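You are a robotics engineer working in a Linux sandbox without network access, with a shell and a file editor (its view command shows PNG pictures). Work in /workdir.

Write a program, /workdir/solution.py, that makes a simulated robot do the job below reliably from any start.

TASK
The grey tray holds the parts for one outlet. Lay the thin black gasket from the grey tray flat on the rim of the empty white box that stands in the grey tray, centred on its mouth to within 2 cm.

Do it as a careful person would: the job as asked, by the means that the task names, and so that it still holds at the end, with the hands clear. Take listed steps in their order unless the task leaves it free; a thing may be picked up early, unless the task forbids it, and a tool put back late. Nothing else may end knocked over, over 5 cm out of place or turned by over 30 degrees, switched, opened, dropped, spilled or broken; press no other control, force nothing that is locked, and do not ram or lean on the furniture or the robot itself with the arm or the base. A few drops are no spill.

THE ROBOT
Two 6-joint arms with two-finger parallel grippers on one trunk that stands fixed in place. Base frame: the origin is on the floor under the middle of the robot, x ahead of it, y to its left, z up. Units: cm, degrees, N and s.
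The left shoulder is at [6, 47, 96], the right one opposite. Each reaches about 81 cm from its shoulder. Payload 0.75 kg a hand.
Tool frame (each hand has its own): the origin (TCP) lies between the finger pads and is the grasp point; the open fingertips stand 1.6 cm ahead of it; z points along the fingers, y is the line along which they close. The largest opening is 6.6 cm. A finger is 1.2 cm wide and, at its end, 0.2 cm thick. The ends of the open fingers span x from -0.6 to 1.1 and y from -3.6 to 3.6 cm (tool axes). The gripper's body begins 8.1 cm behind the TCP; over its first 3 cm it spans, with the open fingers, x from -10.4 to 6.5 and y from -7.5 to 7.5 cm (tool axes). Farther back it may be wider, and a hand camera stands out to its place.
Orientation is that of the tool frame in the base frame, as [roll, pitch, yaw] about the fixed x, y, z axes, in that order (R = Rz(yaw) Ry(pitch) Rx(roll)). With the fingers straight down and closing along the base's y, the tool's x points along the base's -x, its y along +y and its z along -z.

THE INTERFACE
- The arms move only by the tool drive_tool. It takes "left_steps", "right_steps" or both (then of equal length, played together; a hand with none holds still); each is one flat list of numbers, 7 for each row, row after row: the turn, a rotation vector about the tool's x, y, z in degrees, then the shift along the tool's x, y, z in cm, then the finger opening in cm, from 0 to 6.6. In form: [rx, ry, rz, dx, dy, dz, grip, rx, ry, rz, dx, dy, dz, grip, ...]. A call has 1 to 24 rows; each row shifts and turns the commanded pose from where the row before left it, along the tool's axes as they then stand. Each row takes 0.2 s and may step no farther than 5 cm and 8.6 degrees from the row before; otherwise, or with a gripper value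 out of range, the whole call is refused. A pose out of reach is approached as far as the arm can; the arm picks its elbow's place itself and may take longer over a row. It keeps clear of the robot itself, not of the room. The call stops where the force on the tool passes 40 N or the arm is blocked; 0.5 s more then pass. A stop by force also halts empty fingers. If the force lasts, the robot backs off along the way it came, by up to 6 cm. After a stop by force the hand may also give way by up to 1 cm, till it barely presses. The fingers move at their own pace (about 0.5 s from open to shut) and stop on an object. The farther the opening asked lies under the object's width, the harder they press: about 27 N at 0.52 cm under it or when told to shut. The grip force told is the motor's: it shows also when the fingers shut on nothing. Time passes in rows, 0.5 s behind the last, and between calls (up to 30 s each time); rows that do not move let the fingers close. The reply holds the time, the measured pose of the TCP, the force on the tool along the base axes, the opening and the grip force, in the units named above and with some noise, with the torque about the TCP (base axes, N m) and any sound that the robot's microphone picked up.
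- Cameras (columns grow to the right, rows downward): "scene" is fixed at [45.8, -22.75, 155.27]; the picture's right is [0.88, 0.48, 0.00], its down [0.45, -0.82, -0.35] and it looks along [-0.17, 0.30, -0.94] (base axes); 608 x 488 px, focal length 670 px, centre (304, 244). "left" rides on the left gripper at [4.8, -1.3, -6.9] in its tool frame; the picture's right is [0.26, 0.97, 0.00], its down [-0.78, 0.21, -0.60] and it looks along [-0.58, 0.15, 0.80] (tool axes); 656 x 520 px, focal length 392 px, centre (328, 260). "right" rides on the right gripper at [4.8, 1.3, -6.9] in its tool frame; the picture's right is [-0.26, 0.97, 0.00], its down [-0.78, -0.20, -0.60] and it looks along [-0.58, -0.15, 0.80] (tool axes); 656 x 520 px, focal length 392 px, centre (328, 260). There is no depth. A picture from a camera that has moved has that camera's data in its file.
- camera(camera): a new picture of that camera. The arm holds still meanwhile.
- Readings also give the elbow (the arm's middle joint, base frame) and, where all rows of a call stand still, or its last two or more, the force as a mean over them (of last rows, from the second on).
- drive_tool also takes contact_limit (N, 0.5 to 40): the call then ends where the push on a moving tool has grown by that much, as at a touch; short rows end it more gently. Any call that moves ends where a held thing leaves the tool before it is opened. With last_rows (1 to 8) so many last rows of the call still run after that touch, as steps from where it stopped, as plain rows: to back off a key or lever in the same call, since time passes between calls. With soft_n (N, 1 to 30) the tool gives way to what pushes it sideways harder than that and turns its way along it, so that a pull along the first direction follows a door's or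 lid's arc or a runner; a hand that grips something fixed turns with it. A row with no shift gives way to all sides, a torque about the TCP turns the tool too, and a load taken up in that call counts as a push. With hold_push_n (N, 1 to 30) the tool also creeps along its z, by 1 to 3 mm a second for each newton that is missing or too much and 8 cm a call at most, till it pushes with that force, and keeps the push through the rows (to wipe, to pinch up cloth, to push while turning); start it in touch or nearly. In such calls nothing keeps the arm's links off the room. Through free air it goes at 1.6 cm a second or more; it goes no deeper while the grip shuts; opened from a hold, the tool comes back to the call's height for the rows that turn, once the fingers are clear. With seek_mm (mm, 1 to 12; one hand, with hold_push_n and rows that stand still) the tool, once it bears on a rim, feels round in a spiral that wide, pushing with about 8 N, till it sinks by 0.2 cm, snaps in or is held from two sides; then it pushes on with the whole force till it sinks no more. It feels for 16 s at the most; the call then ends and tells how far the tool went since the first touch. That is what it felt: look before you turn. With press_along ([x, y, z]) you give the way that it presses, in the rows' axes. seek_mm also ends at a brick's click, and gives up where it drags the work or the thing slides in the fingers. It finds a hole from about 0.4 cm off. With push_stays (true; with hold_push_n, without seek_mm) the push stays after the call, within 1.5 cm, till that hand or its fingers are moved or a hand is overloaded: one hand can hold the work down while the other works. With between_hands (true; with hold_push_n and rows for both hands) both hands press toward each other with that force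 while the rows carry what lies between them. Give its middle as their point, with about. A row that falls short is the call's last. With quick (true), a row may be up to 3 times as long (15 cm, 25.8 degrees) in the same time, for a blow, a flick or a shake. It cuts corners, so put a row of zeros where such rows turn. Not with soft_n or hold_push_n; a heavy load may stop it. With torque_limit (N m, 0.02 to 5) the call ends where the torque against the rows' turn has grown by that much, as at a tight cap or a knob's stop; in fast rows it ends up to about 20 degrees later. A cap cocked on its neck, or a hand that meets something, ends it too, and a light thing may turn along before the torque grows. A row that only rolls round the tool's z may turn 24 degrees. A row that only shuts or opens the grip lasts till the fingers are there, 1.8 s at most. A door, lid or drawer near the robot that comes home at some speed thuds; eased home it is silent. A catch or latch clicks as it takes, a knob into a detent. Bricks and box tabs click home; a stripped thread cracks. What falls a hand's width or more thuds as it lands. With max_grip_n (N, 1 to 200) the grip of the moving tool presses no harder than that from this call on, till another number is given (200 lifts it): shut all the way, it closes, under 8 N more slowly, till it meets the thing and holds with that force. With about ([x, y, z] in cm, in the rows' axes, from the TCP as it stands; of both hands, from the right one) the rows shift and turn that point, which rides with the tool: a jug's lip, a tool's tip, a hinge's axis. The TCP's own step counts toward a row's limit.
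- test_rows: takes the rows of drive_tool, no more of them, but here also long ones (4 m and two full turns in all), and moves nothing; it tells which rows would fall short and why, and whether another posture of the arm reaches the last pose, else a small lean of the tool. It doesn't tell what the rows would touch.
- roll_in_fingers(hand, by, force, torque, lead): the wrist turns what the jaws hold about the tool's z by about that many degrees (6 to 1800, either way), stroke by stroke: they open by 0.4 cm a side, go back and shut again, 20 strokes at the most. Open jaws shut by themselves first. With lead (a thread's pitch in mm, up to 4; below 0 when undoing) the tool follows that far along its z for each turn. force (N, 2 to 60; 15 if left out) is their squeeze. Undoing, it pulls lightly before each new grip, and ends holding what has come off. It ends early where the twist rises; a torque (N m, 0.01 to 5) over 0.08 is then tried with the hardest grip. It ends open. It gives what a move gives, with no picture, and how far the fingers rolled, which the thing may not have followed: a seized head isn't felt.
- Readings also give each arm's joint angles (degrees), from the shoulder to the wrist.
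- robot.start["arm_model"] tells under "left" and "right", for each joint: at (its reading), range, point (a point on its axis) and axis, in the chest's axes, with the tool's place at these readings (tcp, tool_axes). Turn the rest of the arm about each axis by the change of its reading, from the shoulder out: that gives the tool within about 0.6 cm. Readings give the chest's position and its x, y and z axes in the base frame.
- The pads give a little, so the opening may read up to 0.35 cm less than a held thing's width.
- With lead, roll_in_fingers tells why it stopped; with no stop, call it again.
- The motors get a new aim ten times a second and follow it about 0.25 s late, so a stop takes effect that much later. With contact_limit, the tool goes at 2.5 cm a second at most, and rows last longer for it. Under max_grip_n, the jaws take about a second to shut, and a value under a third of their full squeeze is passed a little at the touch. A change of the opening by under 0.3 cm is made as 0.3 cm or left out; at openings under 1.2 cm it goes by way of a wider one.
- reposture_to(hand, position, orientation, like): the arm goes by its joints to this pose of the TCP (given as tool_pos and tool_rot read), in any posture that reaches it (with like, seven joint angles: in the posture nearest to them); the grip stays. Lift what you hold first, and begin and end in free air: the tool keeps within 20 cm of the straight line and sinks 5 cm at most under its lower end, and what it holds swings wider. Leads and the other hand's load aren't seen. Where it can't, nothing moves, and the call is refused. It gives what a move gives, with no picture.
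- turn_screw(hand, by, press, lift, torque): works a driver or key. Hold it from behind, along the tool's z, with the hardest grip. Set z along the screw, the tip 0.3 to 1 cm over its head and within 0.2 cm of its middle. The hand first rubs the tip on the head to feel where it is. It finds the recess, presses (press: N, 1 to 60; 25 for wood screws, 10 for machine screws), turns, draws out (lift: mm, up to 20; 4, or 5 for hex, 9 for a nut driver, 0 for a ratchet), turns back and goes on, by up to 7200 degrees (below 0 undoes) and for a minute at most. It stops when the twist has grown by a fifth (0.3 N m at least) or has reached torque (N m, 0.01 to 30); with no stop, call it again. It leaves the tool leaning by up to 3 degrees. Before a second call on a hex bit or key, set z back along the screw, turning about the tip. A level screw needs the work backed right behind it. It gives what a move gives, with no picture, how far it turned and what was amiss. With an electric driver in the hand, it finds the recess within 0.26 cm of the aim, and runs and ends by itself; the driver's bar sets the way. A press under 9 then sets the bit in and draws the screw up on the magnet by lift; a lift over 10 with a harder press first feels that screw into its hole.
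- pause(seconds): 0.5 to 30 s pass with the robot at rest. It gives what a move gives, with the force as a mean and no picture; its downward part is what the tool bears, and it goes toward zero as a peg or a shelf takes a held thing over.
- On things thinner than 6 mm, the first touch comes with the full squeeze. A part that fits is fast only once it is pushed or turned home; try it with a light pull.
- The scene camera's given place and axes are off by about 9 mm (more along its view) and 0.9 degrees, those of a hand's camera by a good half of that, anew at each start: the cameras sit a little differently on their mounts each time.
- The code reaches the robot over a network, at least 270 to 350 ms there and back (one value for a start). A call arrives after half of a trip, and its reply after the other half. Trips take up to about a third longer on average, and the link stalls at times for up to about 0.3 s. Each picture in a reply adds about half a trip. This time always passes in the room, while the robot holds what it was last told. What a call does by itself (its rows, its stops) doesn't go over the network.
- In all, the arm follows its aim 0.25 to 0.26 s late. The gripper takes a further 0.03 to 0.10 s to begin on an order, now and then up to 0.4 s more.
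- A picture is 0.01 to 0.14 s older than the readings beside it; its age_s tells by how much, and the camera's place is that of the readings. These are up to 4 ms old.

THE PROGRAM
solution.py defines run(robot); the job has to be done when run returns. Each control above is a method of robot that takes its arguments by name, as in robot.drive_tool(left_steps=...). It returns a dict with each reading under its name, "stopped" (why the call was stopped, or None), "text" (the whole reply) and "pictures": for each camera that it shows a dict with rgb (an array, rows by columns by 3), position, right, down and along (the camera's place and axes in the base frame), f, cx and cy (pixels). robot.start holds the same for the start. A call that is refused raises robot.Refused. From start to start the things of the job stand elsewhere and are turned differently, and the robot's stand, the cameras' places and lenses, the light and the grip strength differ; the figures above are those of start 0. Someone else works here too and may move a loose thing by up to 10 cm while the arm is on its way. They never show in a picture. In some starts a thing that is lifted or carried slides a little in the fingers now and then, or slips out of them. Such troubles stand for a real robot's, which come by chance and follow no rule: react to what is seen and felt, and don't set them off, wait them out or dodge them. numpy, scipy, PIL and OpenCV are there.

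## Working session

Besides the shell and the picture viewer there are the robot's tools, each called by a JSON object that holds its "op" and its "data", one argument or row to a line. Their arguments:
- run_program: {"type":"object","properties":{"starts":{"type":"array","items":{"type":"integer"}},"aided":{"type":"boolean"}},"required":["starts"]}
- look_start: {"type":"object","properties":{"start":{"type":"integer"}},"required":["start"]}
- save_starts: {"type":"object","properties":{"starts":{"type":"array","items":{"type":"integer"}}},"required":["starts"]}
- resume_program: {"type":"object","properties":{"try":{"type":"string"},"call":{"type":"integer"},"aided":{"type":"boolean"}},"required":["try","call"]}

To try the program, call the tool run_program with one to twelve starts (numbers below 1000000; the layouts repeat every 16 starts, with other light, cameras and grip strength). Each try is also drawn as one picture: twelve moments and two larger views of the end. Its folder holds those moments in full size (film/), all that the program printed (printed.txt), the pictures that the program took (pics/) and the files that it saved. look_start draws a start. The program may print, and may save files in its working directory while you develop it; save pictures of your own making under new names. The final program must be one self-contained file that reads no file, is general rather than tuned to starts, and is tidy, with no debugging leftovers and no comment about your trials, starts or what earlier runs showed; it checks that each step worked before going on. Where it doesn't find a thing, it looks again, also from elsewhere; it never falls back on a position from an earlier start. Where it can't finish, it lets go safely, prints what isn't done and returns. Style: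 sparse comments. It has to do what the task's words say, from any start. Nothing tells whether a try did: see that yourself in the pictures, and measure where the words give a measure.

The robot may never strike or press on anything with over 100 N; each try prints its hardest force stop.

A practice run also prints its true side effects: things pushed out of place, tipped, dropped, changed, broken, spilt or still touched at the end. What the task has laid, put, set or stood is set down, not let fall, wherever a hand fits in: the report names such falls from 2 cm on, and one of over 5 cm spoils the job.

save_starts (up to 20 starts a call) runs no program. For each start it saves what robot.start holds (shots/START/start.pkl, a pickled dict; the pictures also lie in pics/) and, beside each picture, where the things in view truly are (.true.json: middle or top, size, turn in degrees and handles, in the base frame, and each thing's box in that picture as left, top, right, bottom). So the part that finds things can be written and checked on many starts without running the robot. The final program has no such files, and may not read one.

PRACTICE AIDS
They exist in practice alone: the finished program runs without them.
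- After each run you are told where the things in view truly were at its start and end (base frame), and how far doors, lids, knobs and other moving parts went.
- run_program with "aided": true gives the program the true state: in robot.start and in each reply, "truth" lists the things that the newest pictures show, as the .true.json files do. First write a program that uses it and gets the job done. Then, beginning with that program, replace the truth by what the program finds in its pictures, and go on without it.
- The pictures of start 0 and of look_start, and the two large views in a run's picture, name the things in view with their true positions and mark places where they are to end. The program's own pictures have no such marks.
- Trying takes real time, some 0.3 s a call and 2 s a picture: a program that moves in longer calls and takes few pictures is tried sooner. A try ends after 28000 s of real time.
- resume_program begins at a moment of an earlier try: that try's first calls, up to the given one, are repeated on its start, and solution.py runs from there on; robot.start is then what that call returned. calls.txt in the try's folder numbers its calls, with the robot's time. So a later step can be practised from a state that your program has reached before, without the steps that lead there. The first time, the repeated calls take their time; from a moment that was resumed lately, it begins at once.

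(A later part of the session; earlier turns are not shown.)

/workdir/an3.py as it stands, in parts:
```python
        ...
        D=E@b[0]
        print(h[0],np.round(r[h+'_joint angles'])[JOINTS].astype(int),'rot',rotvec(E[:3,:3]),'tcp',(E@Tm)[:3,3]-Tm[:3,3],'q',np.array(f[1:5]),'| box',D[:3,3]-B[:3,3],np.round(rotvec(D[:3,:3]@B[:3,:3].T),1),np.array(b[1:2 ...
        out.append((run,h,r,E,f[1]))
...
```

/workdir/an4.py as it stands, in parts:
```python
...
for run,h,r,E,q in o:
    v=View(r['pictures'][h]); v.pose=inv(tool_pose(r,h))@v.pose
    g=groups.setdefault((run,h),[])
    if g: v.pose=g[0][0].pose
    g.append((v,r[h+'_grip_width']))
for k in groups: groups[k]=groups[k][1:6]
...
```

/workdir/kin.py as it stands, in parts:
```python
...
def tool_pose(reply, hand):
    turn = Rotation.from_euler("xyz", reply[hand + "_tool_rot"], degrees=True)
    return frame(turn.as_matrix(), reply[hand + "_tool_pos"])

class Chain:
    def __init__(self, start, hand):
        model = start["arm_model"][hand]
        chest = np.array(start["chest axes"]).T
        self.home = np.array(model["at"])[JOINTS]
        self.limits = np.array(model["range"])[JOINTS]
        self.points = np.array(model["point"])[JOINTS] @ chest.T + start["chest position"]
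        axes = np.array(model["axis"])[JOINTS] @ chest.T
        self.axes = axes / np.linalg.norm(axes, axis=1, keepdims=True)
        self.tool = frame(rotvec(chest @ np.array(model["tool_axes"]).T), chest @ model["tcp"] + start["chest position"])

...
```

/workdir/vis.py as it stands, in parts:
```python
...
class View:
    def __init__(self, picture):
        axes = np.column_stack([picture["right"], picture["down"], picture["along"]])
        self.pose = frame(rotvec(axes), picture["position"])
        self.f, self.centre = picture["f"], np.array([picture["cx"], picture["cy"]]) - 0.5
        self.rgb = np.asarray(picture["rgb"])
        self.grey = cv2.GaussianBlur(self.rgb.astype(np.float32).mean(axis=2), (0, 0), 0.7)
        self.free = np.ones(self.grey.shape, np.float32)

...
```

View /workdir/pics/m.png

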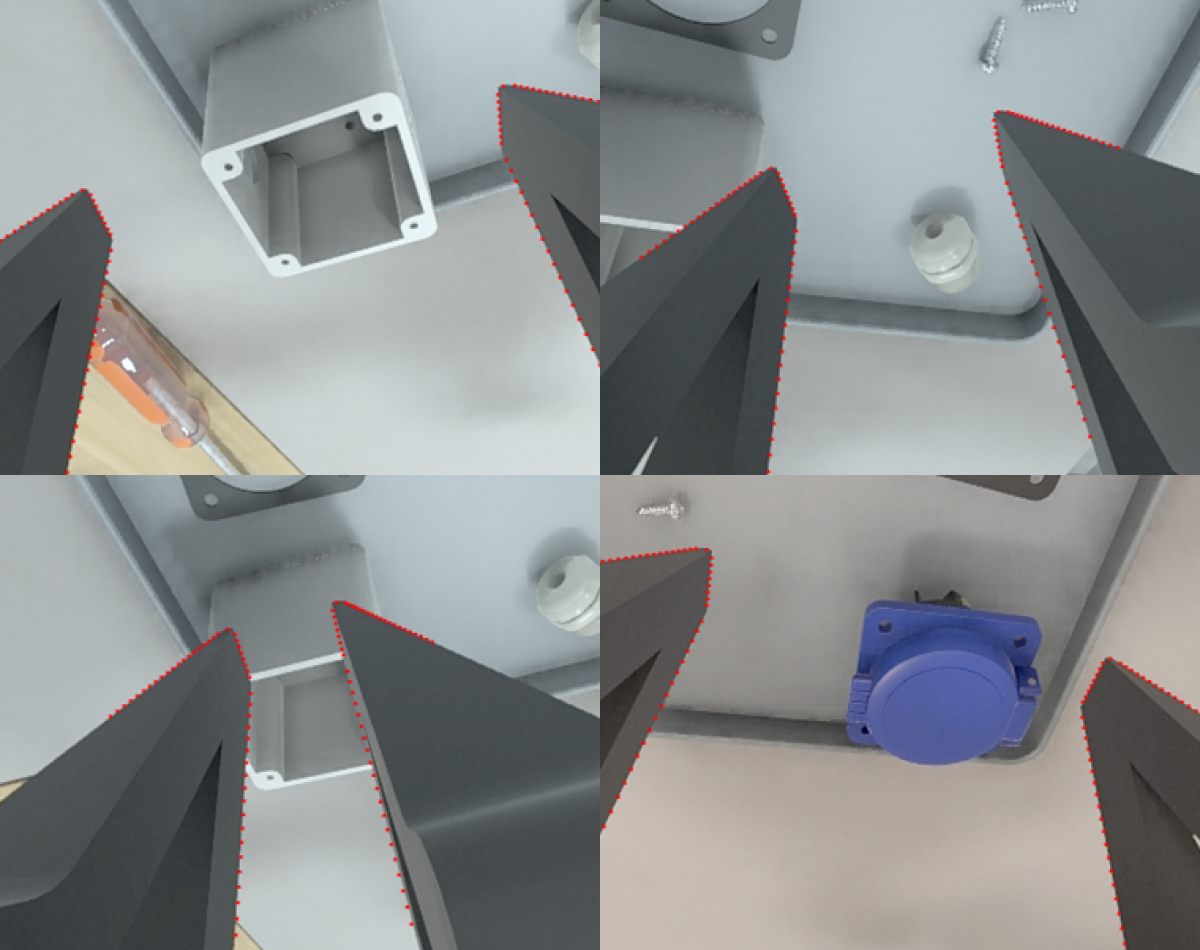

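```bash
cd /workdir; cat > main.py <<'EOF'
"""Lay the gasket on the rim of the white box. Units: cm, degrees; poses are 4x4 matrices."""
from collections import namedtuple
from itertools import product

import cv2
import numpy as np
from scipy.ndimage import map_coordinates
from scipy.spatial import cKDTree
from scipy.spatial.transform import Rotation

UP = np.array([0.0, 0.0, 1.0])

# The parts
HALF, BORE, THICK = 2.5, 2.07, 0.1
MOUTH, BOSS, BOX_HEIGHT, SOCKET_HEIGHT = 2.27, 1.9, 4.2, 3.7

# The robot
JOINTS = [0, 1, 3, 4, 5, 6]
PARKED = np.array([15.0, 5.0, 85.0, 0.0, 90.0, 15.0])
DEAD_BAND = np.array([0.15, 1.2, 0.6, 0.2, 0.45, 0.25])
TIP_Z, TIP_FRONT, TIP_BACK = 1.6, 0.665, -0.335
WIDE, NARROW, SHUT = 6.6, 1.5, 0.0

Fit = namedtuple("Fit", "pose match seen")
Plan = namedtuple("Plan", "cost arm hold")


class Stuck(Exception):
    """The job can't go on."""


def rot(vector):
    return Rotation.from_rotvec(vector, degrees=True).as_matrix()


def rotvec(matrix):
    return Rotation.from_matrix(matrix).as_rotvec(degrees=True)


def frame(turn=(0, 0, 0), at=(0, 0, 0)):
    pose = np.eye(4)
    pose[:3, :3] = rot(turn) if np.ndim(turn) == 1 else turn
    pose[:3, 3] = at
    return pose


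def inv(pose):
    return frame(pose[:3, :3].T, -pose[:3, :3].T @ pose[:3, 3])


def apply(pose, points):
    return np.asarray(points) @ pose[:3, :3].T + pose[:3, 3]


def unit(vectors):
    return vectors / (np.linalg.norm(vectors, axis=-1, keepdims=True) + 1e-12)


def raised(pose, height):
    return frame(at=height * UP) @ pose


def distance(a, b):
    return np.linalg.norm(a[:3, 3] - b[:3, 3])


def angle(a, b):
    return np.linalg.norm(rotvec(a[:3, :3].T @ b[:3, :3]))


def tilt(pose):
    return np.degrees(np.arccos(np.clip(pose[2, 2], -1, 1)))


def righting(normal):
    """The least turn that makes this direction vertical."""
    return rot(unit(np.cross(normal, UP)) * np.degrees(np.arccos(np.clip(unit(normal)[2], -1, 1))))


def quarters(pose):
    return [pose @ frame(90 * k * UP) for k in range(4)]


def like(pose, other):
    """Of a square part's four equal poses, the one nearest to the other pose."""
    return min(quarters(pose), key=lambda option: angle(option, other))


# ---------------------------------------------------------------- shapes

Outline = namedtuple("Outline", "points tangents normals thickness")  # normals point from dark to bright


def arc(centre, radius, first, last, count, outward):
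    angles = np.radians(first + (last - first) * (np.arange(count) + 0.5) / count)
    rays = np.c_[np.cos(angles), np.sin(angles)]
    return np.c_[np.add(centre, radius * rays), outward * rays]


def line(first, last, count, normal):
    return np.c_[np.linspace(first, last, count), np.tile(normal, (count, 1))]


def fourfold(pieces, thickness):
    quarter = np.vstack(pieces)
    turns = [pose[:3, :2].T for pose in quarters(np.eye(4))]
    points = np.vstack([quarter[:, :2] @ turn for turn in turns])
    normals = np.vstack([quarter[:, 2:] @ turn for turn in turns])
    return Outline(points, np.cross(UP, normals), normals, thickness)


GASKET = fourfold([line((HALF, -1.85), (HALF, 1.85), 16, (1, 0)), arc((1.95, 1.95), 0.55, 0, 90, 5, 1),
                   arc((0, 0), BORE, 0, 90, 16, -1), arc((BOSS, BOSS), 0.21, 0, 360, 6, -1)], THICK)
RIM = fourfold([line((HALF, -1.95), (HALF, 1.95), 12, (-1, 0)), arc((2.05, 2.05), 0.45, 0, 90, 3, -1),
                line((MOUTH, -1.35), (MOUTH, 1.35), 12, (1, 0)), arc((BOSS, BOSS), 0.38, 180, 270, 4, -1),
                line((1.52, 1.9), (1.52, 2.12), 3, (1, 0)), line((1.9, 1.52), (2.12, 1.52), 3, (0, 1)),
                arc((BOSS, BOSS), 0.11, 0, 360, 4, 1)], 0.0)


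def finger_section(back, width, side):
    """Corners of a finger this far behind its tip: inner front, inner back, outer back, outer front."""
    front, rear = TIP_FRONT + 0.201 * back, TIP_BACK - 0.35 * back
    inner, outer = side * (width / 2 + 0.096 * back), side * (width / 2 + 0.167 + 0.443 * back)
    return np.c_[[front, rear, rear, front], [inner, inner, outer, outer], np.full(4, TIP_Z - back)]


def finger_outline(width):
    points, tangents, normals = [], [], []
    for side in (-1, 1):
        tip, near, far = (finger_section(back, width, side) for back in (0, 2.5, 4))
        for first, last, normal, count in ((tip[0], tip[1], (0, -side, 0), 10), (tip[1], far[1], (0, -side, 0), 20),
                                           (tip[3], near[3], (1, 0, 0), 20)):
            points += list(np.linspace(first, last, count + 2)[1:-1])
            tangents += [unit(last - first)] * count
            normals += [normal] * count
    return Outline(np.array(points), np.array(tangents), np.array(normals, float), 0.0)


def finger_hulls(width):
    hulls = []
    for side in (-1, 1):
        hulls.append(np.vstack([finger_section(0, width, side), finger_section(7, width, side)]))
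        hulls.append(np.array([(x, side * (width / 2 + y), z) for y in (0.1, 5)
                               for x, z in ((1.3, -1.6), (2.4, -3.1), (2.4, -5.5), (0, -5.5))]))
    return hulls


def hand_points(width):
    fingers = [finger_section(back, width, side) for side in (-1, 1) for back in np.arange(0, 7, 0.7)]
    knuckles = product((1.5, 2.8), np.linspace(-1, 1, 7) * (width / 2 + 3), (-3.0,))
    camera = product((4.0, 5.3, 6.5), (-2.5, -1.3, 0, 1.3, 2.5), (-6.3,))
    body = product((-4, 0, 4), np.linspace(-7.5, 7.5, 7), (-8.1,))
    motor = product((-10.4, -8.5, -6.5), (-2.5, 0, 2.5), (-8.1,))
    return np.vstack(fingers + [list(part) for part in (knuckles, camera, body, motor)])


# ---------------------------------------------------------------- seeing

def camera_pose(picture):
    return frame(rotvec(np.column_stack([picture["right"], picture["down"], picture["along"]])), picture["position"])


def sample(image, pixels):
    return map_coordinates(image, [pixels[..., 1], pixels[..., 0]], order=1)


def edge_field(grey, blur):
    smooth = cv2.GaussianBlur(np.log(grey + 15), (0, 0), blur)
    dx, dy = cv2.Sobel(smooth, -1, 1, 0) / 8, cv2.Sobel(smooth, -1, 0, 1) / 8
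    size = np.hypot(dx, dy) + 0.06 / blur
    return dx / size, dy / size


class View:
    """One picture, in which outlines of known shape are found and measured."""

    def __init__(self, picture, pose=None):
        self.pose = camera_pose(picture) if pose is None else pose
        self.eye = self.pose[:3, 3]
        self.f, self.centre = picture["f"], np.array([picture["cx"], picture["cy"]]) - 0.5
        self.rgb = np.asarray(picture["rgb"], np.float32)
        self.grey = cv2.GaussianBlur(self.rgb.mean(axis=2), (0, 0), 0.7)
        self.free = np.ones(self.grey.shape, np.float32)

    def project(self, points):
        local = (points - self.eye) @ self.pose[:3, :3]
        return self.f * local[..., :2] / np.maximum(local[..., 2:], 0.1) + self.centre

    def on_level(self, pixels, z):
        rays = np.c_[(pixels - self.centre) / self.f, np.ones(len(pixels))] @ self.pose[:3, :3].T
        return self.eye + rays * (z - self.eye[2]) / np.minimum(rays[:, 2:], -1e-3)

    def region(self, points):
        mask = np.zeros(self.grey.shape, np.uint8)
        return cv2.fillConvexPoly(mask, cv2.convexHull(np.round(self.project(points)).astype(np.int32)), 1)

    def hide(self, mask):
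        self.free[cv2.dilate(mask, np.ones((7, 7), np.uint8)) > 0] = 0

    def hide_gasket(self, pose):
        points = apply(pose, GASKET.points)
        bore = np.linalg.norm(GASKET.points, axis=1) < BORE + 0.01
        self.hide(self.region(points) & ~self.region(points[bore]))

    def colour(self, points):
        pixels = self.project(points)
        pixels = pixels[sample(self.free, pixels) > 0.99]
        if not len(pixels):
            return np.ones(3)
        return np.array([np.median(sample(self.rgb[..., k], pixels)) for k in range(3)]) + 1

    def edges(self, outline, pose):
        points, normals = apply(pose, outline.points), outline.normals @ pose[:3, :3].T
        facing = np.sign(np.sum(normals * (self.eye - points), axis=1))
        points = points - np.outer(facing * outline.thickness / 2, pose[:3, 2])
        pixels = self.project(points)
        along = self.project(points + 0.01 * outline.tangents @ pose[:3, :3].T) - pixels
        across = unit(np.c_[-along[:, 1], along[:, 0]])
        outward = np.sum(across * (self.project(points + 0.01 * normals) - pixels), axis=1)
        return points, pixels, across * np.sign(outward)[:, None]

    def offsets(self, pixels, across, reach):
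        """How far across from each pixel the nearest dark-to-bright edge lies."""
        steps = np.arange(-reach - 1, reach + 1.01, 0.5)
        grid = pixels[:, None] + steps[None, :, None] * across[:, None]
        profile, free = sample(self.grey, grid), sample(self.free, grid) > 0.99
        slope = (profile[:, 2:] - profile[:, :-2]) * (free[:, 2:] & free[:, :-2])
        steps, middle = steps[2:-2], slope[:, 1:-1]
        peaks = (middle >= slope[:, 2:]) & (middle >= slope[:, :-2]) & (middle > 1.8)
        best = np.argmax(peaks * np.sqrt(np.abs(middle)) * np.exp(-0.7 * (steps / reach) ** 2), axis=1)
        rows = np.arange(len(pixels))
        before, peak, after = (slope[rows, best + k] for k in range(3))
        offset = steps[best] + 0.25 * (after - before) / np.maximum(2 * peak - before - after, 1e-3)
        visible = free[:, free.shape[1] // 2]
        return offset, peaks[rows, best] & visible, visible

    def fit(self, outline, guess, spread):
        """Robust fit of a pose, and of the edges' bloom, within about spread (3 shifts, 3 turns) of the guess."""
        state, pose = np.zeros(7), guess
        prior = np.diag(1 / np.r_[spread, 0.3] ** 2)
        first = np.clip(0.25 * self.f / np.linalg.norm(apply(guess, outline.points[0]) - self.eye), 2.5, 8)
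        for reach in np.round(2 * np.r_[np.geomspace(first, 2, 6), 2, 2]) / 2:
            points, pixels, across = self.edges(outline, pose)
            offset, found, visible = self.offsets(pixels, across, reach)
            motions = list(np.eye(3)) + [np.radians(np.cross(axis, points - pose[:3, 3])) for axis in np.eye(3)]
            rates = [np.sum((self.project(points + 0.01 * m) - pixels) * across, axis=1) / 0.01 for m in motions]
            jacobian = np.column_stack(rates + [np.ones(len(points))])
            miss, step = np.where(found, offset - state[6], 0), np.zeros(7)
            for scale in (reach / 2, reach / 3, reach / 4):
                weighted = jacobian.T * found / (1 + ((miss - jacobian @ step) / scale) ** 2) ** 2 / (reach / 3) ** 2
                step = np.linalg.solve(weighted @ jacobian + prior, weighted @ miss - prior @ state)
            state += step
            pose = frame(rot(state[3:6]) @ guess[:3, :3], guess[:3, 3] + state[:3])
        good = found & (np.abs(miss - jacobian @ step) < 0.8)
        return Fit(pose, good.sum() / max(visible.sum(), 1), visible.mean())

    def best_fits(self, outline, guesses, spread, match, seen):
        fits = [self.fit(outline, guess, spread) for guess in guesses]
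        fits = [fit for fit in fits if fit.match >= match and fit.seen >= seen]
        return sorted(fits, key=lambda fit: -(fit.match - 0.3) * fit.seen)

    def likeliest(self, outline, poses, count):
        """The poses, all turned nearly alike, that the picture's edges agree with best."""
        across = self.edges(outline, poses[0])[2]
        pixels = self.project(outline.points @ poses[:, :3, :3].transpose(0, 2, 1) + poses[:, None, :3, 3])
        score = sum(sample(part * self.free, pixels) @ across[:, k] for k, part in enumerate(edge_field(self.grey, 2.5)))
        return poses[np.argsort(-score)[:count]]

    def scan(self, outline, plane, span, lifts=(0,), count=4):
        """Likely poses of a square part on a plane, or lifted off it, within span of the plane's origin."""
        cell = 0.12
        ticks = np.arange(-span, span, cell)
        grid = np.stack(np.meshgrid(ticks, ticks), axis=-1) @ plane[:3, :2].T + plane[:3, 3]
        pixels = self.project(grid).astype(np.float32)
        blur = 0.4 * cell * self.f / distance(plane, self.pose)
        flat = cv2.remap(cv2.GaussianBlur(self.grey, (0, 0), blur), pixels, None, cv2.INTER_LINEAR)
        free = cv2.erode(cv2.remap(self.free, pixels, None, cv2.INTER_NEAREST), np.ones((3, 3), np.uint8))
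        field = [part * free for part in edge_field(flat, 0.8)]
        height = (self.eye - plane[:3, 3]) @ plane[:3, 2]
        shapes = [(rot(yaw * UP), height / (height - lift)) for lift in lifts for yaw in range(0, 90, 6)]
        best, which = np.zeros_like(flat), np.zeros(flat.shape, int)
        for index, (turn, scale) in enumerate(shapes):
            cells = np.round(scale * outline.points @ turn[:2].T / cell).astype(int)
            half = np.abs(cells).max()
            kernel = np.zeros((2 * half + 1, 2 * half + 1, 2), np.float32)
            np.add.at(kernel, (cells[:, 1] + half, cells[:, 0] + half), outline.normals @ turn[:2].T)
            score = sum(cv2.filter2D(field[k], -1, kernel[..., k], borderType=cv2.BORDER_CONSTANT) for k in range(2))
            which[score > best] = index
            best = np.maximum(best, score)
        poses = []
        for _ in range(count):
            row, column = np.unravel_index(best.argmax(), best.shape)
            turn, scale = shapes[which[row, column]]
            poses.append(frame(plane[:3, :3] @ turn, self.eye + (grid[row, column] - self.eye) / scale))
            cv2.circle(best, (int(column), int(row)), 8, 0, -1)
        return poses

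    def find_rim(self, near, span, lifts=(0,)):
        """The rim of an open white box that stands on something grey."""
        guesses = self.scan(RIM, frame(at=near), span, lifts, count=6)
        for fit in self.best_fits(RIM, guesses, (1, 1, 3, 4, 4, 8), 0.6, 0.6):
            white = self.colour(apply(fit.pose, RIM.points + 0.1 * RIM.normals))
            ground = self.colour(apply(fit.pose, 4.3 * unit(RIM.points) - BOX_HEIGHT * UP))
            if ground.sum() < white.sum() and warmth(ground) < warmth(white) + 0.12:
                return fit.pose
        return None

    def find_gasket(self, near, span, lifts=(0,)):
        """A gasket that lies about level, and not in a carton."""
        guesses = self.scan(GASKET, frame(at=near), span, lifts)
        for fit in self.best_fits(GASKET, guesses, (1, 1, 3, 6, 6, 8), 0.6, 0.5):
            if warmth(self.colour(apply(fit.pose, 1.4 * unit(GASKET.points)))) < 0.35:
                return fit.pose
        return None

    def blue_spots(self, z):
        red, green, blue = cv2.GaussianBlur(self.rgb, (0, 0), 1.5).transpose(2, 0, 1)
        rows, columns = np.nonzero((blue > 1.4 * np.maximum(red, green) + 8)[::3, ::3])
        return self.on_level(3.0 * np.c_[columns, rows], z)

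    def clutter_spots(self, gasket):
        """Edges on the floor around the gasket: tray wall, screws and the like."""
        mask = (np.hypot(*edge_field(self.grey, 1.5)) > 0.5) & (self.free > 0)
        mask &= self.region(apply(gasket, 1.13 * GASKET.points)) == 0
        rows, columns = np.nonzero(mask[::2, ::2])
        return self.on_level(2.0 * np.c_[columns, rows], gasket[2, 3] + 0.4)


def warmth(colour):
    return np.log(colour[0] / colour[2])


# ---------------------------------------------------------------- moving

class Chain:
    """Kinematics of one arm."""

    def __init__(self, start, hand):
        model = start["arm_model"][hand]
        chest = frame(rotvec(np.array(start["chest axes"]).T), start["chest position"])
        self.home = np.array(model["at"])[JOINTS]
        self.limits = np.array(model["range"])[JOINTS]
        self.points = apply(chest, model["point"])[JOINTS]
        self.axes = unit(np.array(model["axis"])[JOINTS] @ chest[:3, :3].T)
        self.tool = chest @ frame(rotvec(np.array(model["tool_axes"]).T), model["tcp"])
        self.shoulder, self.wrist = self.points[1], apply(inv(self.tool), self.points[4])
        self.length = np.linalg.norm(self.points[[1, 4]] - self.points[2], axis=1).sum()

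    def forward(self, angles):
        pose, points, axes = np.eye(4), [], []
        for turn, point, axis in zip(rot(self.axes * (angles - self.home)[:, None]), self.points, self.axes):
            points.append(apply(pose, point))
            axes.append(pose[:3, :3] @ axis)
            pose = pose @ frame(turn, point - turn @ point)
        return pose @ self.tool, np.array(points), np.array(axes)

    def spare_reach(self, pose):
        return self.length - np.linalg.norm(apply(pose, self.wrist) - self.shoulder)

    def solve(self, goal, seed):
        if self.spare_reach(goal) < 0.1:
            return None
        angles = np.array(seed, float)
        pose, _, axes = self.forward(angles)
        angles[5] += rotvec(goal[:3, :3] @ pose[:3, :3].T) @ axes[5]
        for _ in range(40):
            pose, points, axes = self.forward(angles)
            miss = np.r_[goal[:3, 3] - pose[:3, 3], 0.3 * rotvec(goal[:3, :3] @ pose[:3, :3].T)]
            if np.abs(miss).max() < 2e-3:
                return (angles + 180) % 360 - 180
            jacobian = np.hstack([np.radians(np.cross(axes, pose[:3, 3] - points)), 0.3 * axes]).T
            step = np.linalg.solve(jacobian.T @ jacobian + 1e-5 * np.eye(6), jacobian.T @ miss)
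            angles += step * min(1.0, 15 / np.abs(step).max())
        return None


class Arm:
    """One arm and its camera. Its poses are the readings, turned by the correction that the pictures give."""

    def __init__(self, robot, hand):
        self.robot, self.hand = robot, hand
        self.chain = Chain(robot.start, hand)
        self.correction = np.eye(3)
        self.read(robot.start)
        self.command = self.reading
        self.mount = inv(self.reading) @ camera_pose(robot.start["pictures"][hand])
        self.calibrated = False
        # Per joint, the command leads the joint by sag +- dead band; both are tracked by a Kalman filter.
        self.lead = np.c_[np.zeros(6), DEAD_BAND]
        self.doubt = np.array([np.diag([0.5 * band, 0.2 * band]) ** 2 for band in DEAD_BAND])

    def read(self, reply):
        turn = Rotation.from_euler("xyz", reply[self.hand + "_tool_rot"], degrees=True)
        self.reading = frame(turn.as_matrix(), reply[self.hand + "_tool_pos"])
        self.width = reply[self.hand + "_grip_width"]
        told = np.array(reply[self.hand + "_joint angles"])[JOINTS]
        solved = self.chain.solve(self.reading, told)
        self.angles = told if solved is None else solved

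    @property
    def pose(self):
        return frame(self.correction @ self.reading[:3, :3], self.reading[:3, 3])

    def angles_for(self, goal):
        angles = self.chain.solve(frame(self.correction.T @ goal[:3, :3], goal[:3, 3]), self.chain.home)
        low, high = self.chain.limits.T
        if angles is None or (angles < low + 4).any() or (angles > high - 4).any() or angles[2] < 28:
            return None
        return angles

    def strain(self, goal):
        """Cost of a pose: a stretched arm reads its own friction as a force, and joints need room for corrections."""
        angles = self.angles_for(goal)
        if angles is None:
            return np.inf
        return (max(0, 64 - angles[2]) / 9) ** 2 + (max(0, abs(angles[5]) - 150) / 8) ** 2

    def drive(self, poses, grip):
        rows, last = [], self.command
        for pose in poses:
            step = inv(last) @ pose
            rows += [*rotvec(step[:3, :3]), *step[:3, 3], grip]
            last = pose
        reply = self.robot.drive_tool(**{self.hand + "_steps": [float(value) for value in rows]})
        self.read(reply)
        whole = not reply["stopped"] and "out of reach" not in reply["text"]
        self.command = last if whole else self.reading
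        if not whole:
            self.lead[:, 0] = 0
            self.doubt[:, 0, 0] += DEAD_BAND ** 2
        return whole

    def set_grip(self, grip):
        self.drive([self.command] * 3, grip)

    def swing(self, goal, grip, pace, touching=False):
        """Go to these joint angles: take up each joint's dead band, travel, then slacken so that nothing creeps."""
        for _ in range(8):
            travel = goal - self.angles
            length = distance(self.chain.forward(goal)[0], self.reading)
            turning = max(abs(travel[[0, 3, 5]]).sum(), abs(travel).max())
            rows = max(length / pace, turning / min(4.5, 6 * pace), 3)
            share = min(1.0, 20 / rows)
            travel, rows = share * travel, min(20, int(np.ceil(rows)))
            end, way = self.angles + travel, np.sign(travel) * (np.abs(travel) > 0.04)
            sag, band = self.lead.T
            eased = np.r_[0.5 - 0.5 * np.cos(np.linspace(0, np.pi, rows + 1)), 1, 1]
            path = [self.angles + part * travel + sag + way * band for part in eased] + [end + sag]
            if not self.drive([self.chain.forward(angles)[0] for angles in path], grip):
                return False
            if not touching:
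                self.learn(way, end - self.angles, share * length)
            if share == 1:
                return True
        return False

    def learn(self, way, shortfall, length):
        self.doubt[:, 0, 0] += (DEAD_BAND * (0.05 + 0.025 * length)) ** 2
        for joint in np.flatnonzero(way):
            row, doubt = np.array([1, way[joint]]), self.doubt[joint]
            gain = doubt @ row / (row @ doubt @ row + 0.07 ** 2)
            self.lead[joint] += gain * np.clip(shortfall[joint], -1.5, 1.5)
            doubt -= np.outer(gain, row @ doubt)
        self.lead[:, 1] = np.clip(self.lead[:, 1], 0.3 * DEAD_BAND, 2 * DEAD_BAND)

    def move(self, goal, grip, pace=0.5, within=0.5, touching=False):
        """Go to a pose, at about pace cm a row; False if it can't be reached."""
        angles = self.angles_for(goal)
        if angles is None:
            return False
        for _ in range(3):
            whole = self.swing(angles, grip, pace, touching)
            if touching or (whole and distance(self.pose, goal) < within):
                break
            pace /= 2
        return whole and distance(self.pose, goal) < within + 1

    def rise(self, z, grip):
        """Lift the TCP to this height, drawing it toward the shoulder where the reach asks for that."""
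        pose = self.pose
        inward = unit((self.chain.shoulder - pose[:3, 3]) * [1, 1, 0])
        if z > pose[2, 3] + 0.3:
            goals = [frame(at=(z - pose[2, 3]) * (UP + slant * inward)) @ pose for slant in (0, 0.15, 0.3, 0.6)]
            self.move(min(goals, key=lambda goal: max(self.strain(goal), 3)), grip, pace=0.8, within=1)

    def park(self):
        for _ in range(3):
            if np.abs(self.angles - PARKED).max() < 5 or self.swing(PARKED, WIDE, 2.5):
                return
        raise Stuck(f"the {self.hand} arm can't move aside")

    def picture(self):
        return self.robot.camera(camera=self.hand)["pictures"][self.hand]

    def calibrate(self, picture):
        """Find how the camera sits on the hand from the outline of the open fingers."""
        view, fingers = View(picture, self.mount), finger_outline(self.width)
        fingers = fingers._replace(points=fingers.points - view.eye)
        across, along = np.arange(-1.4, 1.41, 0.1), np.arange(-1.5, 1.51, 0.25)
        shifts = np.array([(0, 0, 0), *product(across, across, along)])
        poses = np.tile(np.eye(4), (len(shifts), 1, 1))
        poses[:, :3, 3] = apply(self.mount, shifts)
        fits = view.best_fits(fingers, view.likeliest(fingers, poses, 4), (0.5,) * 6, 0.75, 0.9)
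        if fits:
            self.mount = frame(at=view.eye) @ inv(fits[0].pose) @ self.mount
            self.calibrated = True

    def look(self):
        picture = self.picture()
        if not self.calibrated:
            self.calibrate(picture)
        view = View(picture, self.pose @ self.mount)
        for hull in finger_hulls(self.width):
            view.hide(view.region(apply(self.pose, hull)))
        return view

    def lookouts(self, target):
        """Poses that show the target from above between the open fingers, the handiest first."""
        ray = self.mount[:3, :3] @ unit(np.array([0, -0.25, 1]))
        inward = unit((self.chain.shoulder - target) * [1, 1, 0])
        options = []
        for yaw, slant in product(range(0, 360, 30), (0, 10, 20, 30, 40)):
            turn = rot(slant * np.cross(UP, inward)) @ rot(yaw * UP) @ rot([180, 0, 0]) @ righting(ray)
            pose = frame(turn, target - turn @ (self.mount[:3, 3] + 24 * ray))
            angles = self.angles_for(pose)
            if angles is not None:
                options.append((self.strain(pose) + slant / 8 + abs(angles[5] - self.angles[5]) / 90, pose))
        return [pose for _, pose in sorted(options, key=lambda option: option[0])]


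# ---------------------------------------------------------------- the job

def pinch(side, lean):
    """The tool's pose in the gasket's frame, astride the middle of one wall with the tips on the ground."""
    turn = np.array([[0, -side, 0], [-side, 0, 0], [0, 0, -1.0]]) @ rot([0, lean, 0])
    lowest = TIP_FRONT if lean > 0 else TIP_BACK
    contact = lowest - (0.5 if lean > 0 else -0.5) * min(1, 6 / max(abs(lean), 1))
    at = np.array([(HALF + BORE) / 2, 0, 0]) - turn @ [contact, 0, TIP_Z]
    at[2] = -THICK / 2 - turn[2] @ [lowest, 0, TIP_Z]
    return frame(turn, at)


class Job:
    def __init__(self, robot):
        self.robot = robot
        self.arms = [Arm(robot, "left"), Arm(robot, "right")]
        self.arm = None
        self.rim = self.gasket = self.held = None
        self.socket = self.clutter = np.zeros((0, 3))

    @property
    def floor(self):
        return self.rim[2, 3] - BOX_HEIGHT

    def overview(self, picture):
        view = View(picture)
        near = np.mean([arm.chain.shoulder for arm in self.arms], axis=0) + [38, 0, -15]
        rim = view.find_rim(near, 30, lifts=(-8, -4, 0, 4, 8))
        if rim is None:
            return False
        gasket = view.find_gasket(rim[:3, 3] - BOX_HEIGHT * UP, 21, lifts=(-2, 2))
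        if gasket is None:
            return False
        self.rim, self.gasket = (frame(righting(pose[:3, 2]) @ pose[:3, :3], pose[:3, 3]) for pose in (rim, gasket))
        self.gasket[:3, 3] = view.on_level(view.project(gasket[None, :3, 3]), self.floor)[0]
        self.note_obstacles(view)
        return True

    def note_obstacles(self, view):
        self.socket = view.blue_spots(self.floor + SOCKET_HEIGHT - 1)
        self.clutter = view.clutter_spots(self.gasket)

    def use(self, arm):
        if self.arm is not None and arm is not self.arm:
            self.arm.rise(self.rim[2, 3] + 12, NARROW)
        for other in self.arms:
            if other is not arm:
                other.park()
        self.arm = arm

    def survey(self):
        arm = self.arm
        arm.rise(self.rim[2, 3] + 6, NARROW)
        middle = (self.rim[:3, 3] + self.gasket[:3, 3]) / 2
        lookouts = arm.lookouts(middle)
        if not lookouts or not arm.move(lookouts[0], WIDE, pace=1.6, within=3):
            return False
        view = arm.look()
        rim = view.find_rim(self.rim[:3, 3], 14, lifts=(-2.4, -1.2, 0, 1.2, 2.4))
        level = self.rim[2, 3] if rim is None else rim[2, 3]
        gasket = view.find_gasket(np.r_[self.gasket[:2, 3], level], 14, lifts=(-5.2, -4.2, -3.2, -1, 0))
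        if gasket is None or not arm.calibrated:
            return False
        if rim is None:
            self.gasket = gasket
            return distance(gasket, self.rim) < 3
        normal = rim[:3, 2] + gasket[:3, 2] * (rim[:3, 2] @ gasket[:3, 2] > np.cos(np.radians(2)))
        turn = righting(normal)
        twists = [rotvec(old[:3, :3] @ (turn @ like(new, old)[:3, :3]).T)[2] for new, old in ((rim, self.rim), (gasket, self.gasket))]
        if abs(twists[0] - twists[1]) < 1.5 and abs(twists[0]) < 10:
            turn = rot(np.mean(twists) * UP) @ turn
        before = arm.pose
        arm.correction = turn @ arm.correction
        change = arm.pose @ inv(before)
        self.rim, self.gasket = change @ rim, change @ gasket
        view.pose = change @ view.pose
        view.eye = view.pose[:3, 3]
        self.note_obstacles(view)
        return True

    def seated(self):
        offset = self.gasket[:3, 3] - self.rim[:3, 3]
        return np.hypot(*offset[:2]) < 1.0 and abs(offset[2]) < 0.45 and tilt(inv(self.rim) @ self.gasket) < 4

    def seats(self, arm, hold, start):
        """Cost and pose of the gasket's best seat on the rim."""
        seats = quarters(raised(self.rim, THICK / 2))
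        costs = [arm.strain(raised(seat @ hold, 1)) + angle(seat, start) / 70 for seat in seats]
        return min(costs), seats[int(np.argmin(costs))]

    def plan(self):
        ticks = np.linspace(-HALF, HALF, 21)
        box = apply(self.rim, list(product(ticks, ticks, [0])))
        columns = [(cKDTree(spots[:, :2]), self.floor + height, weight) for spots, height, weight in
                   ((box, BOX_HEIGHT, 30), (self.socket, SOCKET_HEIGHT, 30), (self.clutter, 0.8, 6)) if len(spots)]
        hand, plans = hand_points(NARROW), []
        for wall, side, lean in product(quarters(np.eye(4)), (-1, 1), range(-30, 31, 6)):
            hold = wall @ pinch(side, lean)
            points = apply(self.gasket @ hold, hand)
            cost = (lean / 15) ** 2
            for tree, top, weight in columns:
                gap = np.hypot(tree.query(points[:, :2])[0], np.maximum(points[:, 2] - top, 0)).min()
                cost += weight * max(0, 1 - gap / 0.9) ** 2
            for arm in self.arms:
                total = cost + arm.strain(raised(self.gasket @ hold, 4)) + 2 * (arm is not self.arm)
                if total < min([plan.cost for plan in plans], default=np.inf):
                    plans.append(Plan(total + self.seats(arm, hold, self.gasket)[0], arm, hold))
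        best = min(plans, key=lambda plan: plan.cost, default=None)
        if best is None or best.cost == np.inf:
            raise Stuck("no arm reaches both the gasket and the box")
        return best

    def pick(self, hold):
        arm = self.arm
        for height, within in ((5.5, 0.8), (2.0, 0.3), (0.7, 0.12)):
            if not arm.move(raised(self.gasket @ hold, height), NARROW, pace=0.25 * height, within=within):
                return False
            view = arm.look()
            guesses = view.scan(GASKET, self.gasket, 5, count=2) + [self.gasket]
            fits = view.best_fits(GASKET, guesses, (1, 1, 0.4, 1, 1, 8), 0.65, 0.3)
            if not fits or distance(fits[0].pose, self.gasket) > 0.4 + 0.15 * height:
                return False
            self.gasket = like(fits[0].pose, self.gasket)
        goal = self.gasket @ hold
        if not arm.move(raised(goal, -0.25), NARROW, pace=0.15, touching=True):
            return False
        arm.set_grip(SHUT)
        self.held = inv(arm.pose) @ self.gasket
        if self.gripping() and arm.move(raised(arm.pose, 1.0), SHUT, pace=0.2) and self.look_at_held():
            return True
        self.let_go()
        return False

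    def gripping(self):
        return 0.2 < self.arm.width < 0.9

    def look_at_held(self):
        """Measure how the gasket sits in the fingers; gives the view, or None if it isn't there."""
        if not self.gripping():
            return None
        view, tips = self.arm.look(), self.arm.pose @ frame(at=TIP_Z * UP)
        changes = np.random.default_rng(0).normal(size=(2000, 6)) * [0.3, 0.06, 0.1, 4, 8, 5]
        changes[0] = 0
        poses = np.tile(np.eye(4), (len(changes), 1, 1))
        poses[:, :3, 3], poses[:, :3, :3] = changes[:, :3], rot(changes[:, 3:])
        poses = tips @ poses @ frame(at=-TIP_Z * UP) @ self.held
        fits = view.best_fits(GASKET, [poses[0], *view.likeliest(GASKET, poses, 5)], (0.5, 0.5, 0.5, 10, 10, 10), 0.55, 0.2)
        if not fits:
            return None
        self.held = inv(self.arm.pose) @ fits[0].pose
        view.hide_gasket(fits[0].pose)
        return view

    def let_go(self):
        self.arm.set_grip(NARROW)
        self.held = None
        self.arm.move(raised(self.arm.pose, 1.5), NARROW, pace=0.25)

    def carry(self, gasket, **options):
        return self.arm.move(gasket @ inv(self.held), SHUT, **options) and self.gripping()

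    def place(self):
        arm = self.arm
        over = raised(self.gasket, self.rim[2, 3] + 1.0 - self.gasket[2, 3])
        if not self.carry(over, within=0.4):
            return False
        seat = self.seats(arm, inv(self.held), over)[1]
        for _ in range(3):
            tool = seat @ inv(self.held)
            aside = -1.3 * unit(tool[:3, 0] * [1, 1, 0]) + 0.9 * unit((tool[:3, 3] - seat[:3, 3]) * [1, 1, 0])
            if not self.carry(frame(at=aside + 1.0 * UP) @ seat, pace=0.8):
                return False
            view = self.look_at_held()
            if view is None:
                return False
            guesses = view.scan(RIM, self.rim, 6, count=3) + [self.rim]
            fits = view.best_fits(RIM, guesses, (1, 1, 0.2, 0.4, 0.4, 8), 0.6, 0.15)
            if not fits:
                return False
            shift = distance(fits[0].pose, self.rim)
            self.rim = like(fits[0].pose, self.rim)
            seat = like(raised(self.rim, THICK / 2), seat)
            if shift < 1:
                break
        if not self.carry(raised(seat, 0.5), pace=0.3, within=0.1) or not self.look_at_held():
            return False
        self.carry(raised(seat, -0.05), pace=0.12, touching=True)
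        self.gasket = seat
        return True

    def work(self):
        if not self.overview(self.robot.start["pictures"]["scene"]):
            self.use(None)
            if not self.overview(self.robot.camera(camera="scene")["pictures"]["scene"]):
                raise Stuck("the box and the gasket aren't in sight")
        self.use(self.plan().arm)
        for _ in range(4):
            if not self.survey():
                raise Stuck("lost")
            if self.seated():
                return
            plan = self.plan()
            if plan.arm is not self.arm:
                self.use(plan.arm)
            elif self.pick(plan.hold):
                if not self.place() and self.gripping():
                    self.carry(raised(self.gasket, 5.2))
                    self.carry(self.gasket, touching=True)
                self.let_go()
        raise Stuck("tries")


def run(robot):
    job = Job(robot)
    try:
        job.work()
        print("The gasket lies on the rim of the box.")
    except Stuck as trouble:
        print(f"Not done: the gasket isn't on the box, as {trouble}.")
EOF
cat > devtail.py <<'EOF'


# ======== dev only
import pickle as _pk, time as _tm, functools as _ft
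np.set_printoptions(precision=2, suppress=True, linewidth=200)
_LOG=[]; _OUT=[]; _N=[0]
def _p(*a): _OUT.append(' '.join(str(x) for x in a))
def _s(p):
    if p is None: return 'None'
    e=Rotation.from_matrix(p[:3,:3]).as_euler('zyx',degrees=True)
    return f'{np.round(p[:3,3],2)}y{e[0]:.1f}t{tilt(p):.1f}'
class _Proxy:
    def __init__(s,r): s._r=r; s.start=r.start; s.Refused=r.Refused; _LOG.append(('start',{},r.start))
    def __getattr__(s,n):
        def f(**k):
            r=getattr(s._r,n)(**k); _LOG.append((n,k,r)); _N[0]+=1
            if r.get('stopped'): _p('  STOP',r['stopped'])
            if 'out of reach' in r['text']: _p('  REACH')
            if n=='camera' and 'truth' in r: _p('  truth',[(x['name'],x.get('centre',x.get('top')),x['yaw'],x.get('tilt')) for x in r['truth'] if x['name'] in('gasket','socket box rim') and x.get('centre',x.get('top'))[0]<59])
            return r
        return f
def _wrap(c,n,fmt):
    o=getattr(c,n)
    def f(s,*a,**k):
        t=_tm.process_time(); r=o(s,*a,**k); _p(f'#{_N[0]} {n} ({_tm.process_time()-t:.1f}s)',fmt(s,a,k,r)); return r
    setattr(c,n,f)
def _sw(s,a,k,r):
    g=s.chain.forward(a[0])[0]; L=_LOG[-1][2]
    return f"{s.hand[0]} t{L['time']} q{np.round(s.angles).astype(int)} dq{s.angles-a[0]} dp{s.reading[:3,3]-g[:3,3]} F{np.linalg.norm(L[s.hand+'_force']):.0f} w{s.width}"
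_wrap(Arm,'swing',_sw)
_VIEWS={}
def _bf(s,a,k,r):
    im=_VIEWS.get(_N[0])
    if im is None or im[0] is not s:
        b=(255*(s.rgb[:,:,::-1]/255)**.7).astype('u1').copy(); im=_VIEWS[_N[0]]=(s,b)
    e=cv2.morphologyEx(s.free,cv2.MORPH_GRADIENT,np.ones((2,2)))>0; im[1][e]=(255,160,0)
    for f in r[:1]:
        for q in s.edges(a[0],f.pose)[1]: cv2.circle(im[1],tuple(int(round(c*16)) for c in np.clip(q,-999,1999)),10,(0,0,255) if a[0] is RIM else (0,255,0),-1,cv2.LINE_AA,4)
    return ('RIM' if a[0] is RIM else 'GASKET' if a[0] is GASKET else 'other')+' '+' | '.join(f'{_s(f.pose)} m{f.match:.2f} s{f.seen:.2f}' for f in r[:1])
_wrap(View,'best_fits',_bf)
_wrap(Job,'plan',lambda s,a,k,r: r and f'{r.arm.hand} cost {r.cost:.1f} lean {180-tilt(r.hold):.0f} toolx {(s.gasket@r.hold)[:3,0]} at {(s.gasket@r.hold)[:3,3]-s.gasket[:3,3]}')
for _n in ('overview','survey','pick','place','seated'):
    _wrap(Job,_n,lambda s,a,k,r: f'-> {r} rim {_s(s.rim)} gasket {_s(s.gasket)}'+(f' corr {rotvec(s.arm.correction)} band {s.arm.lead[:,1]}' if s.arm else ''))
_wrap(Job,'look_at_held',lambda s,a,k,r: f'{r is not None} held '+('None' if s.held is None else f'{s.held[:3,3]} n {s.held[:3,2]}'))
_run=run
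def run(robot):
    del _LOG[:],_OUT[:]; _N[0]=0; _VIEWS.clear()
    try: _run(_Proxy(robot))
    finally:
        open('trace.txt','w').write('\n'.join(_OUT)+'\n'); _pk.dump(_LOG,open('log.pkl','wb'))
        for n,(v,im) in _VIEWS.items(): cv2.imwrite(f'ov{n:03d}.jpg',im)
EOF
cat > t_scene.py <<'EOF'
import pickle,json,time,sys,glob
from main import *
np.set_printoptions(precision=2,suppress=True,linewidth=200)
class R: pass
for i in sys.argv[1:]:
    r=R(); r.start=pickle.load(open(f'shots/{i}/start.pkl','rb'))
    T=json.load(open(f'shots/{i}/pics/000_scene.true.json'))['things']
    g=[x for x in T if x['name']=='gasket' and x['centre'][0]<56]; b=[x for x in T if x['name']=='socket box rim']
    j=Job(r); t=time.time(); ok=j.overview(r.start['pictures']['scene']); t1=time.time()
    for a in j.arms: a.calibrate(r.start['pictures'][a.hand])
    if not ok or not g or not b: print(i,'not found',ok,len(g),len(b)); continue
    t2=time.time();p=j.plan(); t3=time.time(); G=j.gasket@p.hold; S=j.seats(p.arm,p.hold,j.gasket)[1]
    print(i,[int(a.calibrated) for a in j.arms],j.rim[:3,3]-b[0]['top'],j.gasket[:3,3]-g[0]['centre'],f'{t1-t:.1f}s {t3-t2:.1f}s',p.arm.hand[0],f'c{p.cost-2:.1f} lean{180-tilt(p.hold):.0f} x',G[:3,0],'at',(G[:3,3]-j.gasket[:3,3])[:2],p.arm.angles_for(G)[[2,5]].round(),p.arm.angles_for(S@p.hold)[[2,5]].round())
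EOF
python3 t_scene.py $(seq 0 15)
```

```text
0 [1, 1] [-1.13 -1.37  0.61] [-1.23 -1.33  0.51] 2.9s 0.2s r c4.2 lean12 x [-0.11 -0.97 -0.21] at [ 2.23 -0.66] [ 60. -48.] [51.  8.]
1 [1, 1] [-0.26 -0.83 -0.23] [-0.21 -0.78 -0.33] 2.7s 0.3s r c1.1 lean6 x [-0.09 -0.99 -0.1 ] at [ 2.27 -0.22] [ 76. -46.] [68. 30.]
2 [1, 1] [-0.29  0.52 -0.13] [-0.12  0.56 -0.23] 2.7s 0.2s r c1.5 lean18 x [0.08 0.95 0.31] at [-2.36 -0.77] [ 84. 130.] [ 65. 149.]
3 [1, 1] [ 0.56 -0.68  0.91] [ 0.63 -0.67  0.81] 2.6s 0.2s r c3.6 lean18 x [0.09 0.95 0.31] at [-2.37 -0.75] [ 73. 127.] [ 59. 144.]
4 [1, 1] [0.13 0.51 1.2 ] [0.21 0.55 1.1 ] 2.8s 0.2s r c2.5 lean12 x [0.1  0.97 0.21] at [-2.35 -0.51] [ 77. 130.] [ 54. 109.]
5 [1, 1] [ 0.29 -0.4  -0.73] [ 0.39 -0.43 -0.83] 2.8s 0.4s r c0.4 lean6 x [-0.1  -0.99 -0.1 ] at [-2.27  0.22] [ 84. -43.] [ 63. -20.]
6 [1, 1] [-0.78  2.58  1.17] [-0.82  2.7   1.07] 3.4s 0.3s r c0.3 lean6 x [0.11 0.99 0.1 ] at [-2.31 -0.08] [ 80. 142.] [ 63. 143.]
7 [1, 1] [-0.28 -0.85  0.58] [-0.32 -0.83  0.48] 2.8s 0.2s l c4.9 lean6 x [-0.12 -0.99  0.1 ] at [-2.23  0.6 ] [ 49. 135.] [65. 71.]
8 [1, 1] [0.23 0.72 1.3 ] [0.44 0.74 1.2 ] 2.6s 0.2s l c1.9 lean12 x [-0.09 -0.97  0.21] at [-2.21  0.94] [ 61. 131.] [ 77. 129.]
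9 [1, 1] [-0.73  1.1   1.11] [-0.71  1.25  1.01] 2.7s 0.5s r c3.6 lean24 x [-0.1  -0.91 -0.41] at [-2.36 -0.59] [ 89. -55.] [59. 29.]
10 [1, 1] [-0.86 -0.76 -0.68] [-0.87 -0.74 -0.78] 2.8s 0.3s r c12.6 lean18 x [0.1  0.95 0.31] at [-2.38 -0.72] [ 64. 134.] [ 35. 150.]
11 [1, 1] [-1.26 -0.7   0.1 ] [-1.38 -0.75 -0.  ] 2.7s 0.1s r c13.8 lean18 x [0.11 0.95 0.31] at [-2.38 -0.71] [ 66. 135.] [ 37. 157.]
12 [1, 1] [-0.02  0.39  0.19] [0.05 0.44 0.09] 2.6s 0.2s l c0.2 lean0 x [-0.09 -1.    0.  ] at [-2.26  0.38] [ 64. 135.] [ 81. 145.]
13 [1, 1] [ 0.46 -0.27  0.06] [ 0.64 -0.26 -0.04] 2.5s 0.3s l c0.1 lean0 x [-0.1 -1.   0. ] at [-2.26  0.39] [ 75. 131.] [ 97. 132.]
14 [1, 1] [0.09 0.48 0.07] [ 0.1   0.51 -0.03] 2.7s 0.3s l c1.0 lean12 x [-0.11 -0.97  0.21] at [-2.19  0.98] [ 62. 129.] [ 81. 138.]
15 [1, 1] [ 0.75 -0.08  0.51] [ 0.8  -0.05  0.41] 2.5s 0.1s r c7.6 lean18 x [0.1  0.95 0.31] at [-2.38 -0.72] [ 71. 129.] [ 46. 159.]
```

```bash
cd /workdir; cat main.py devtail.py > solution.py
```

```text
(no output)
```

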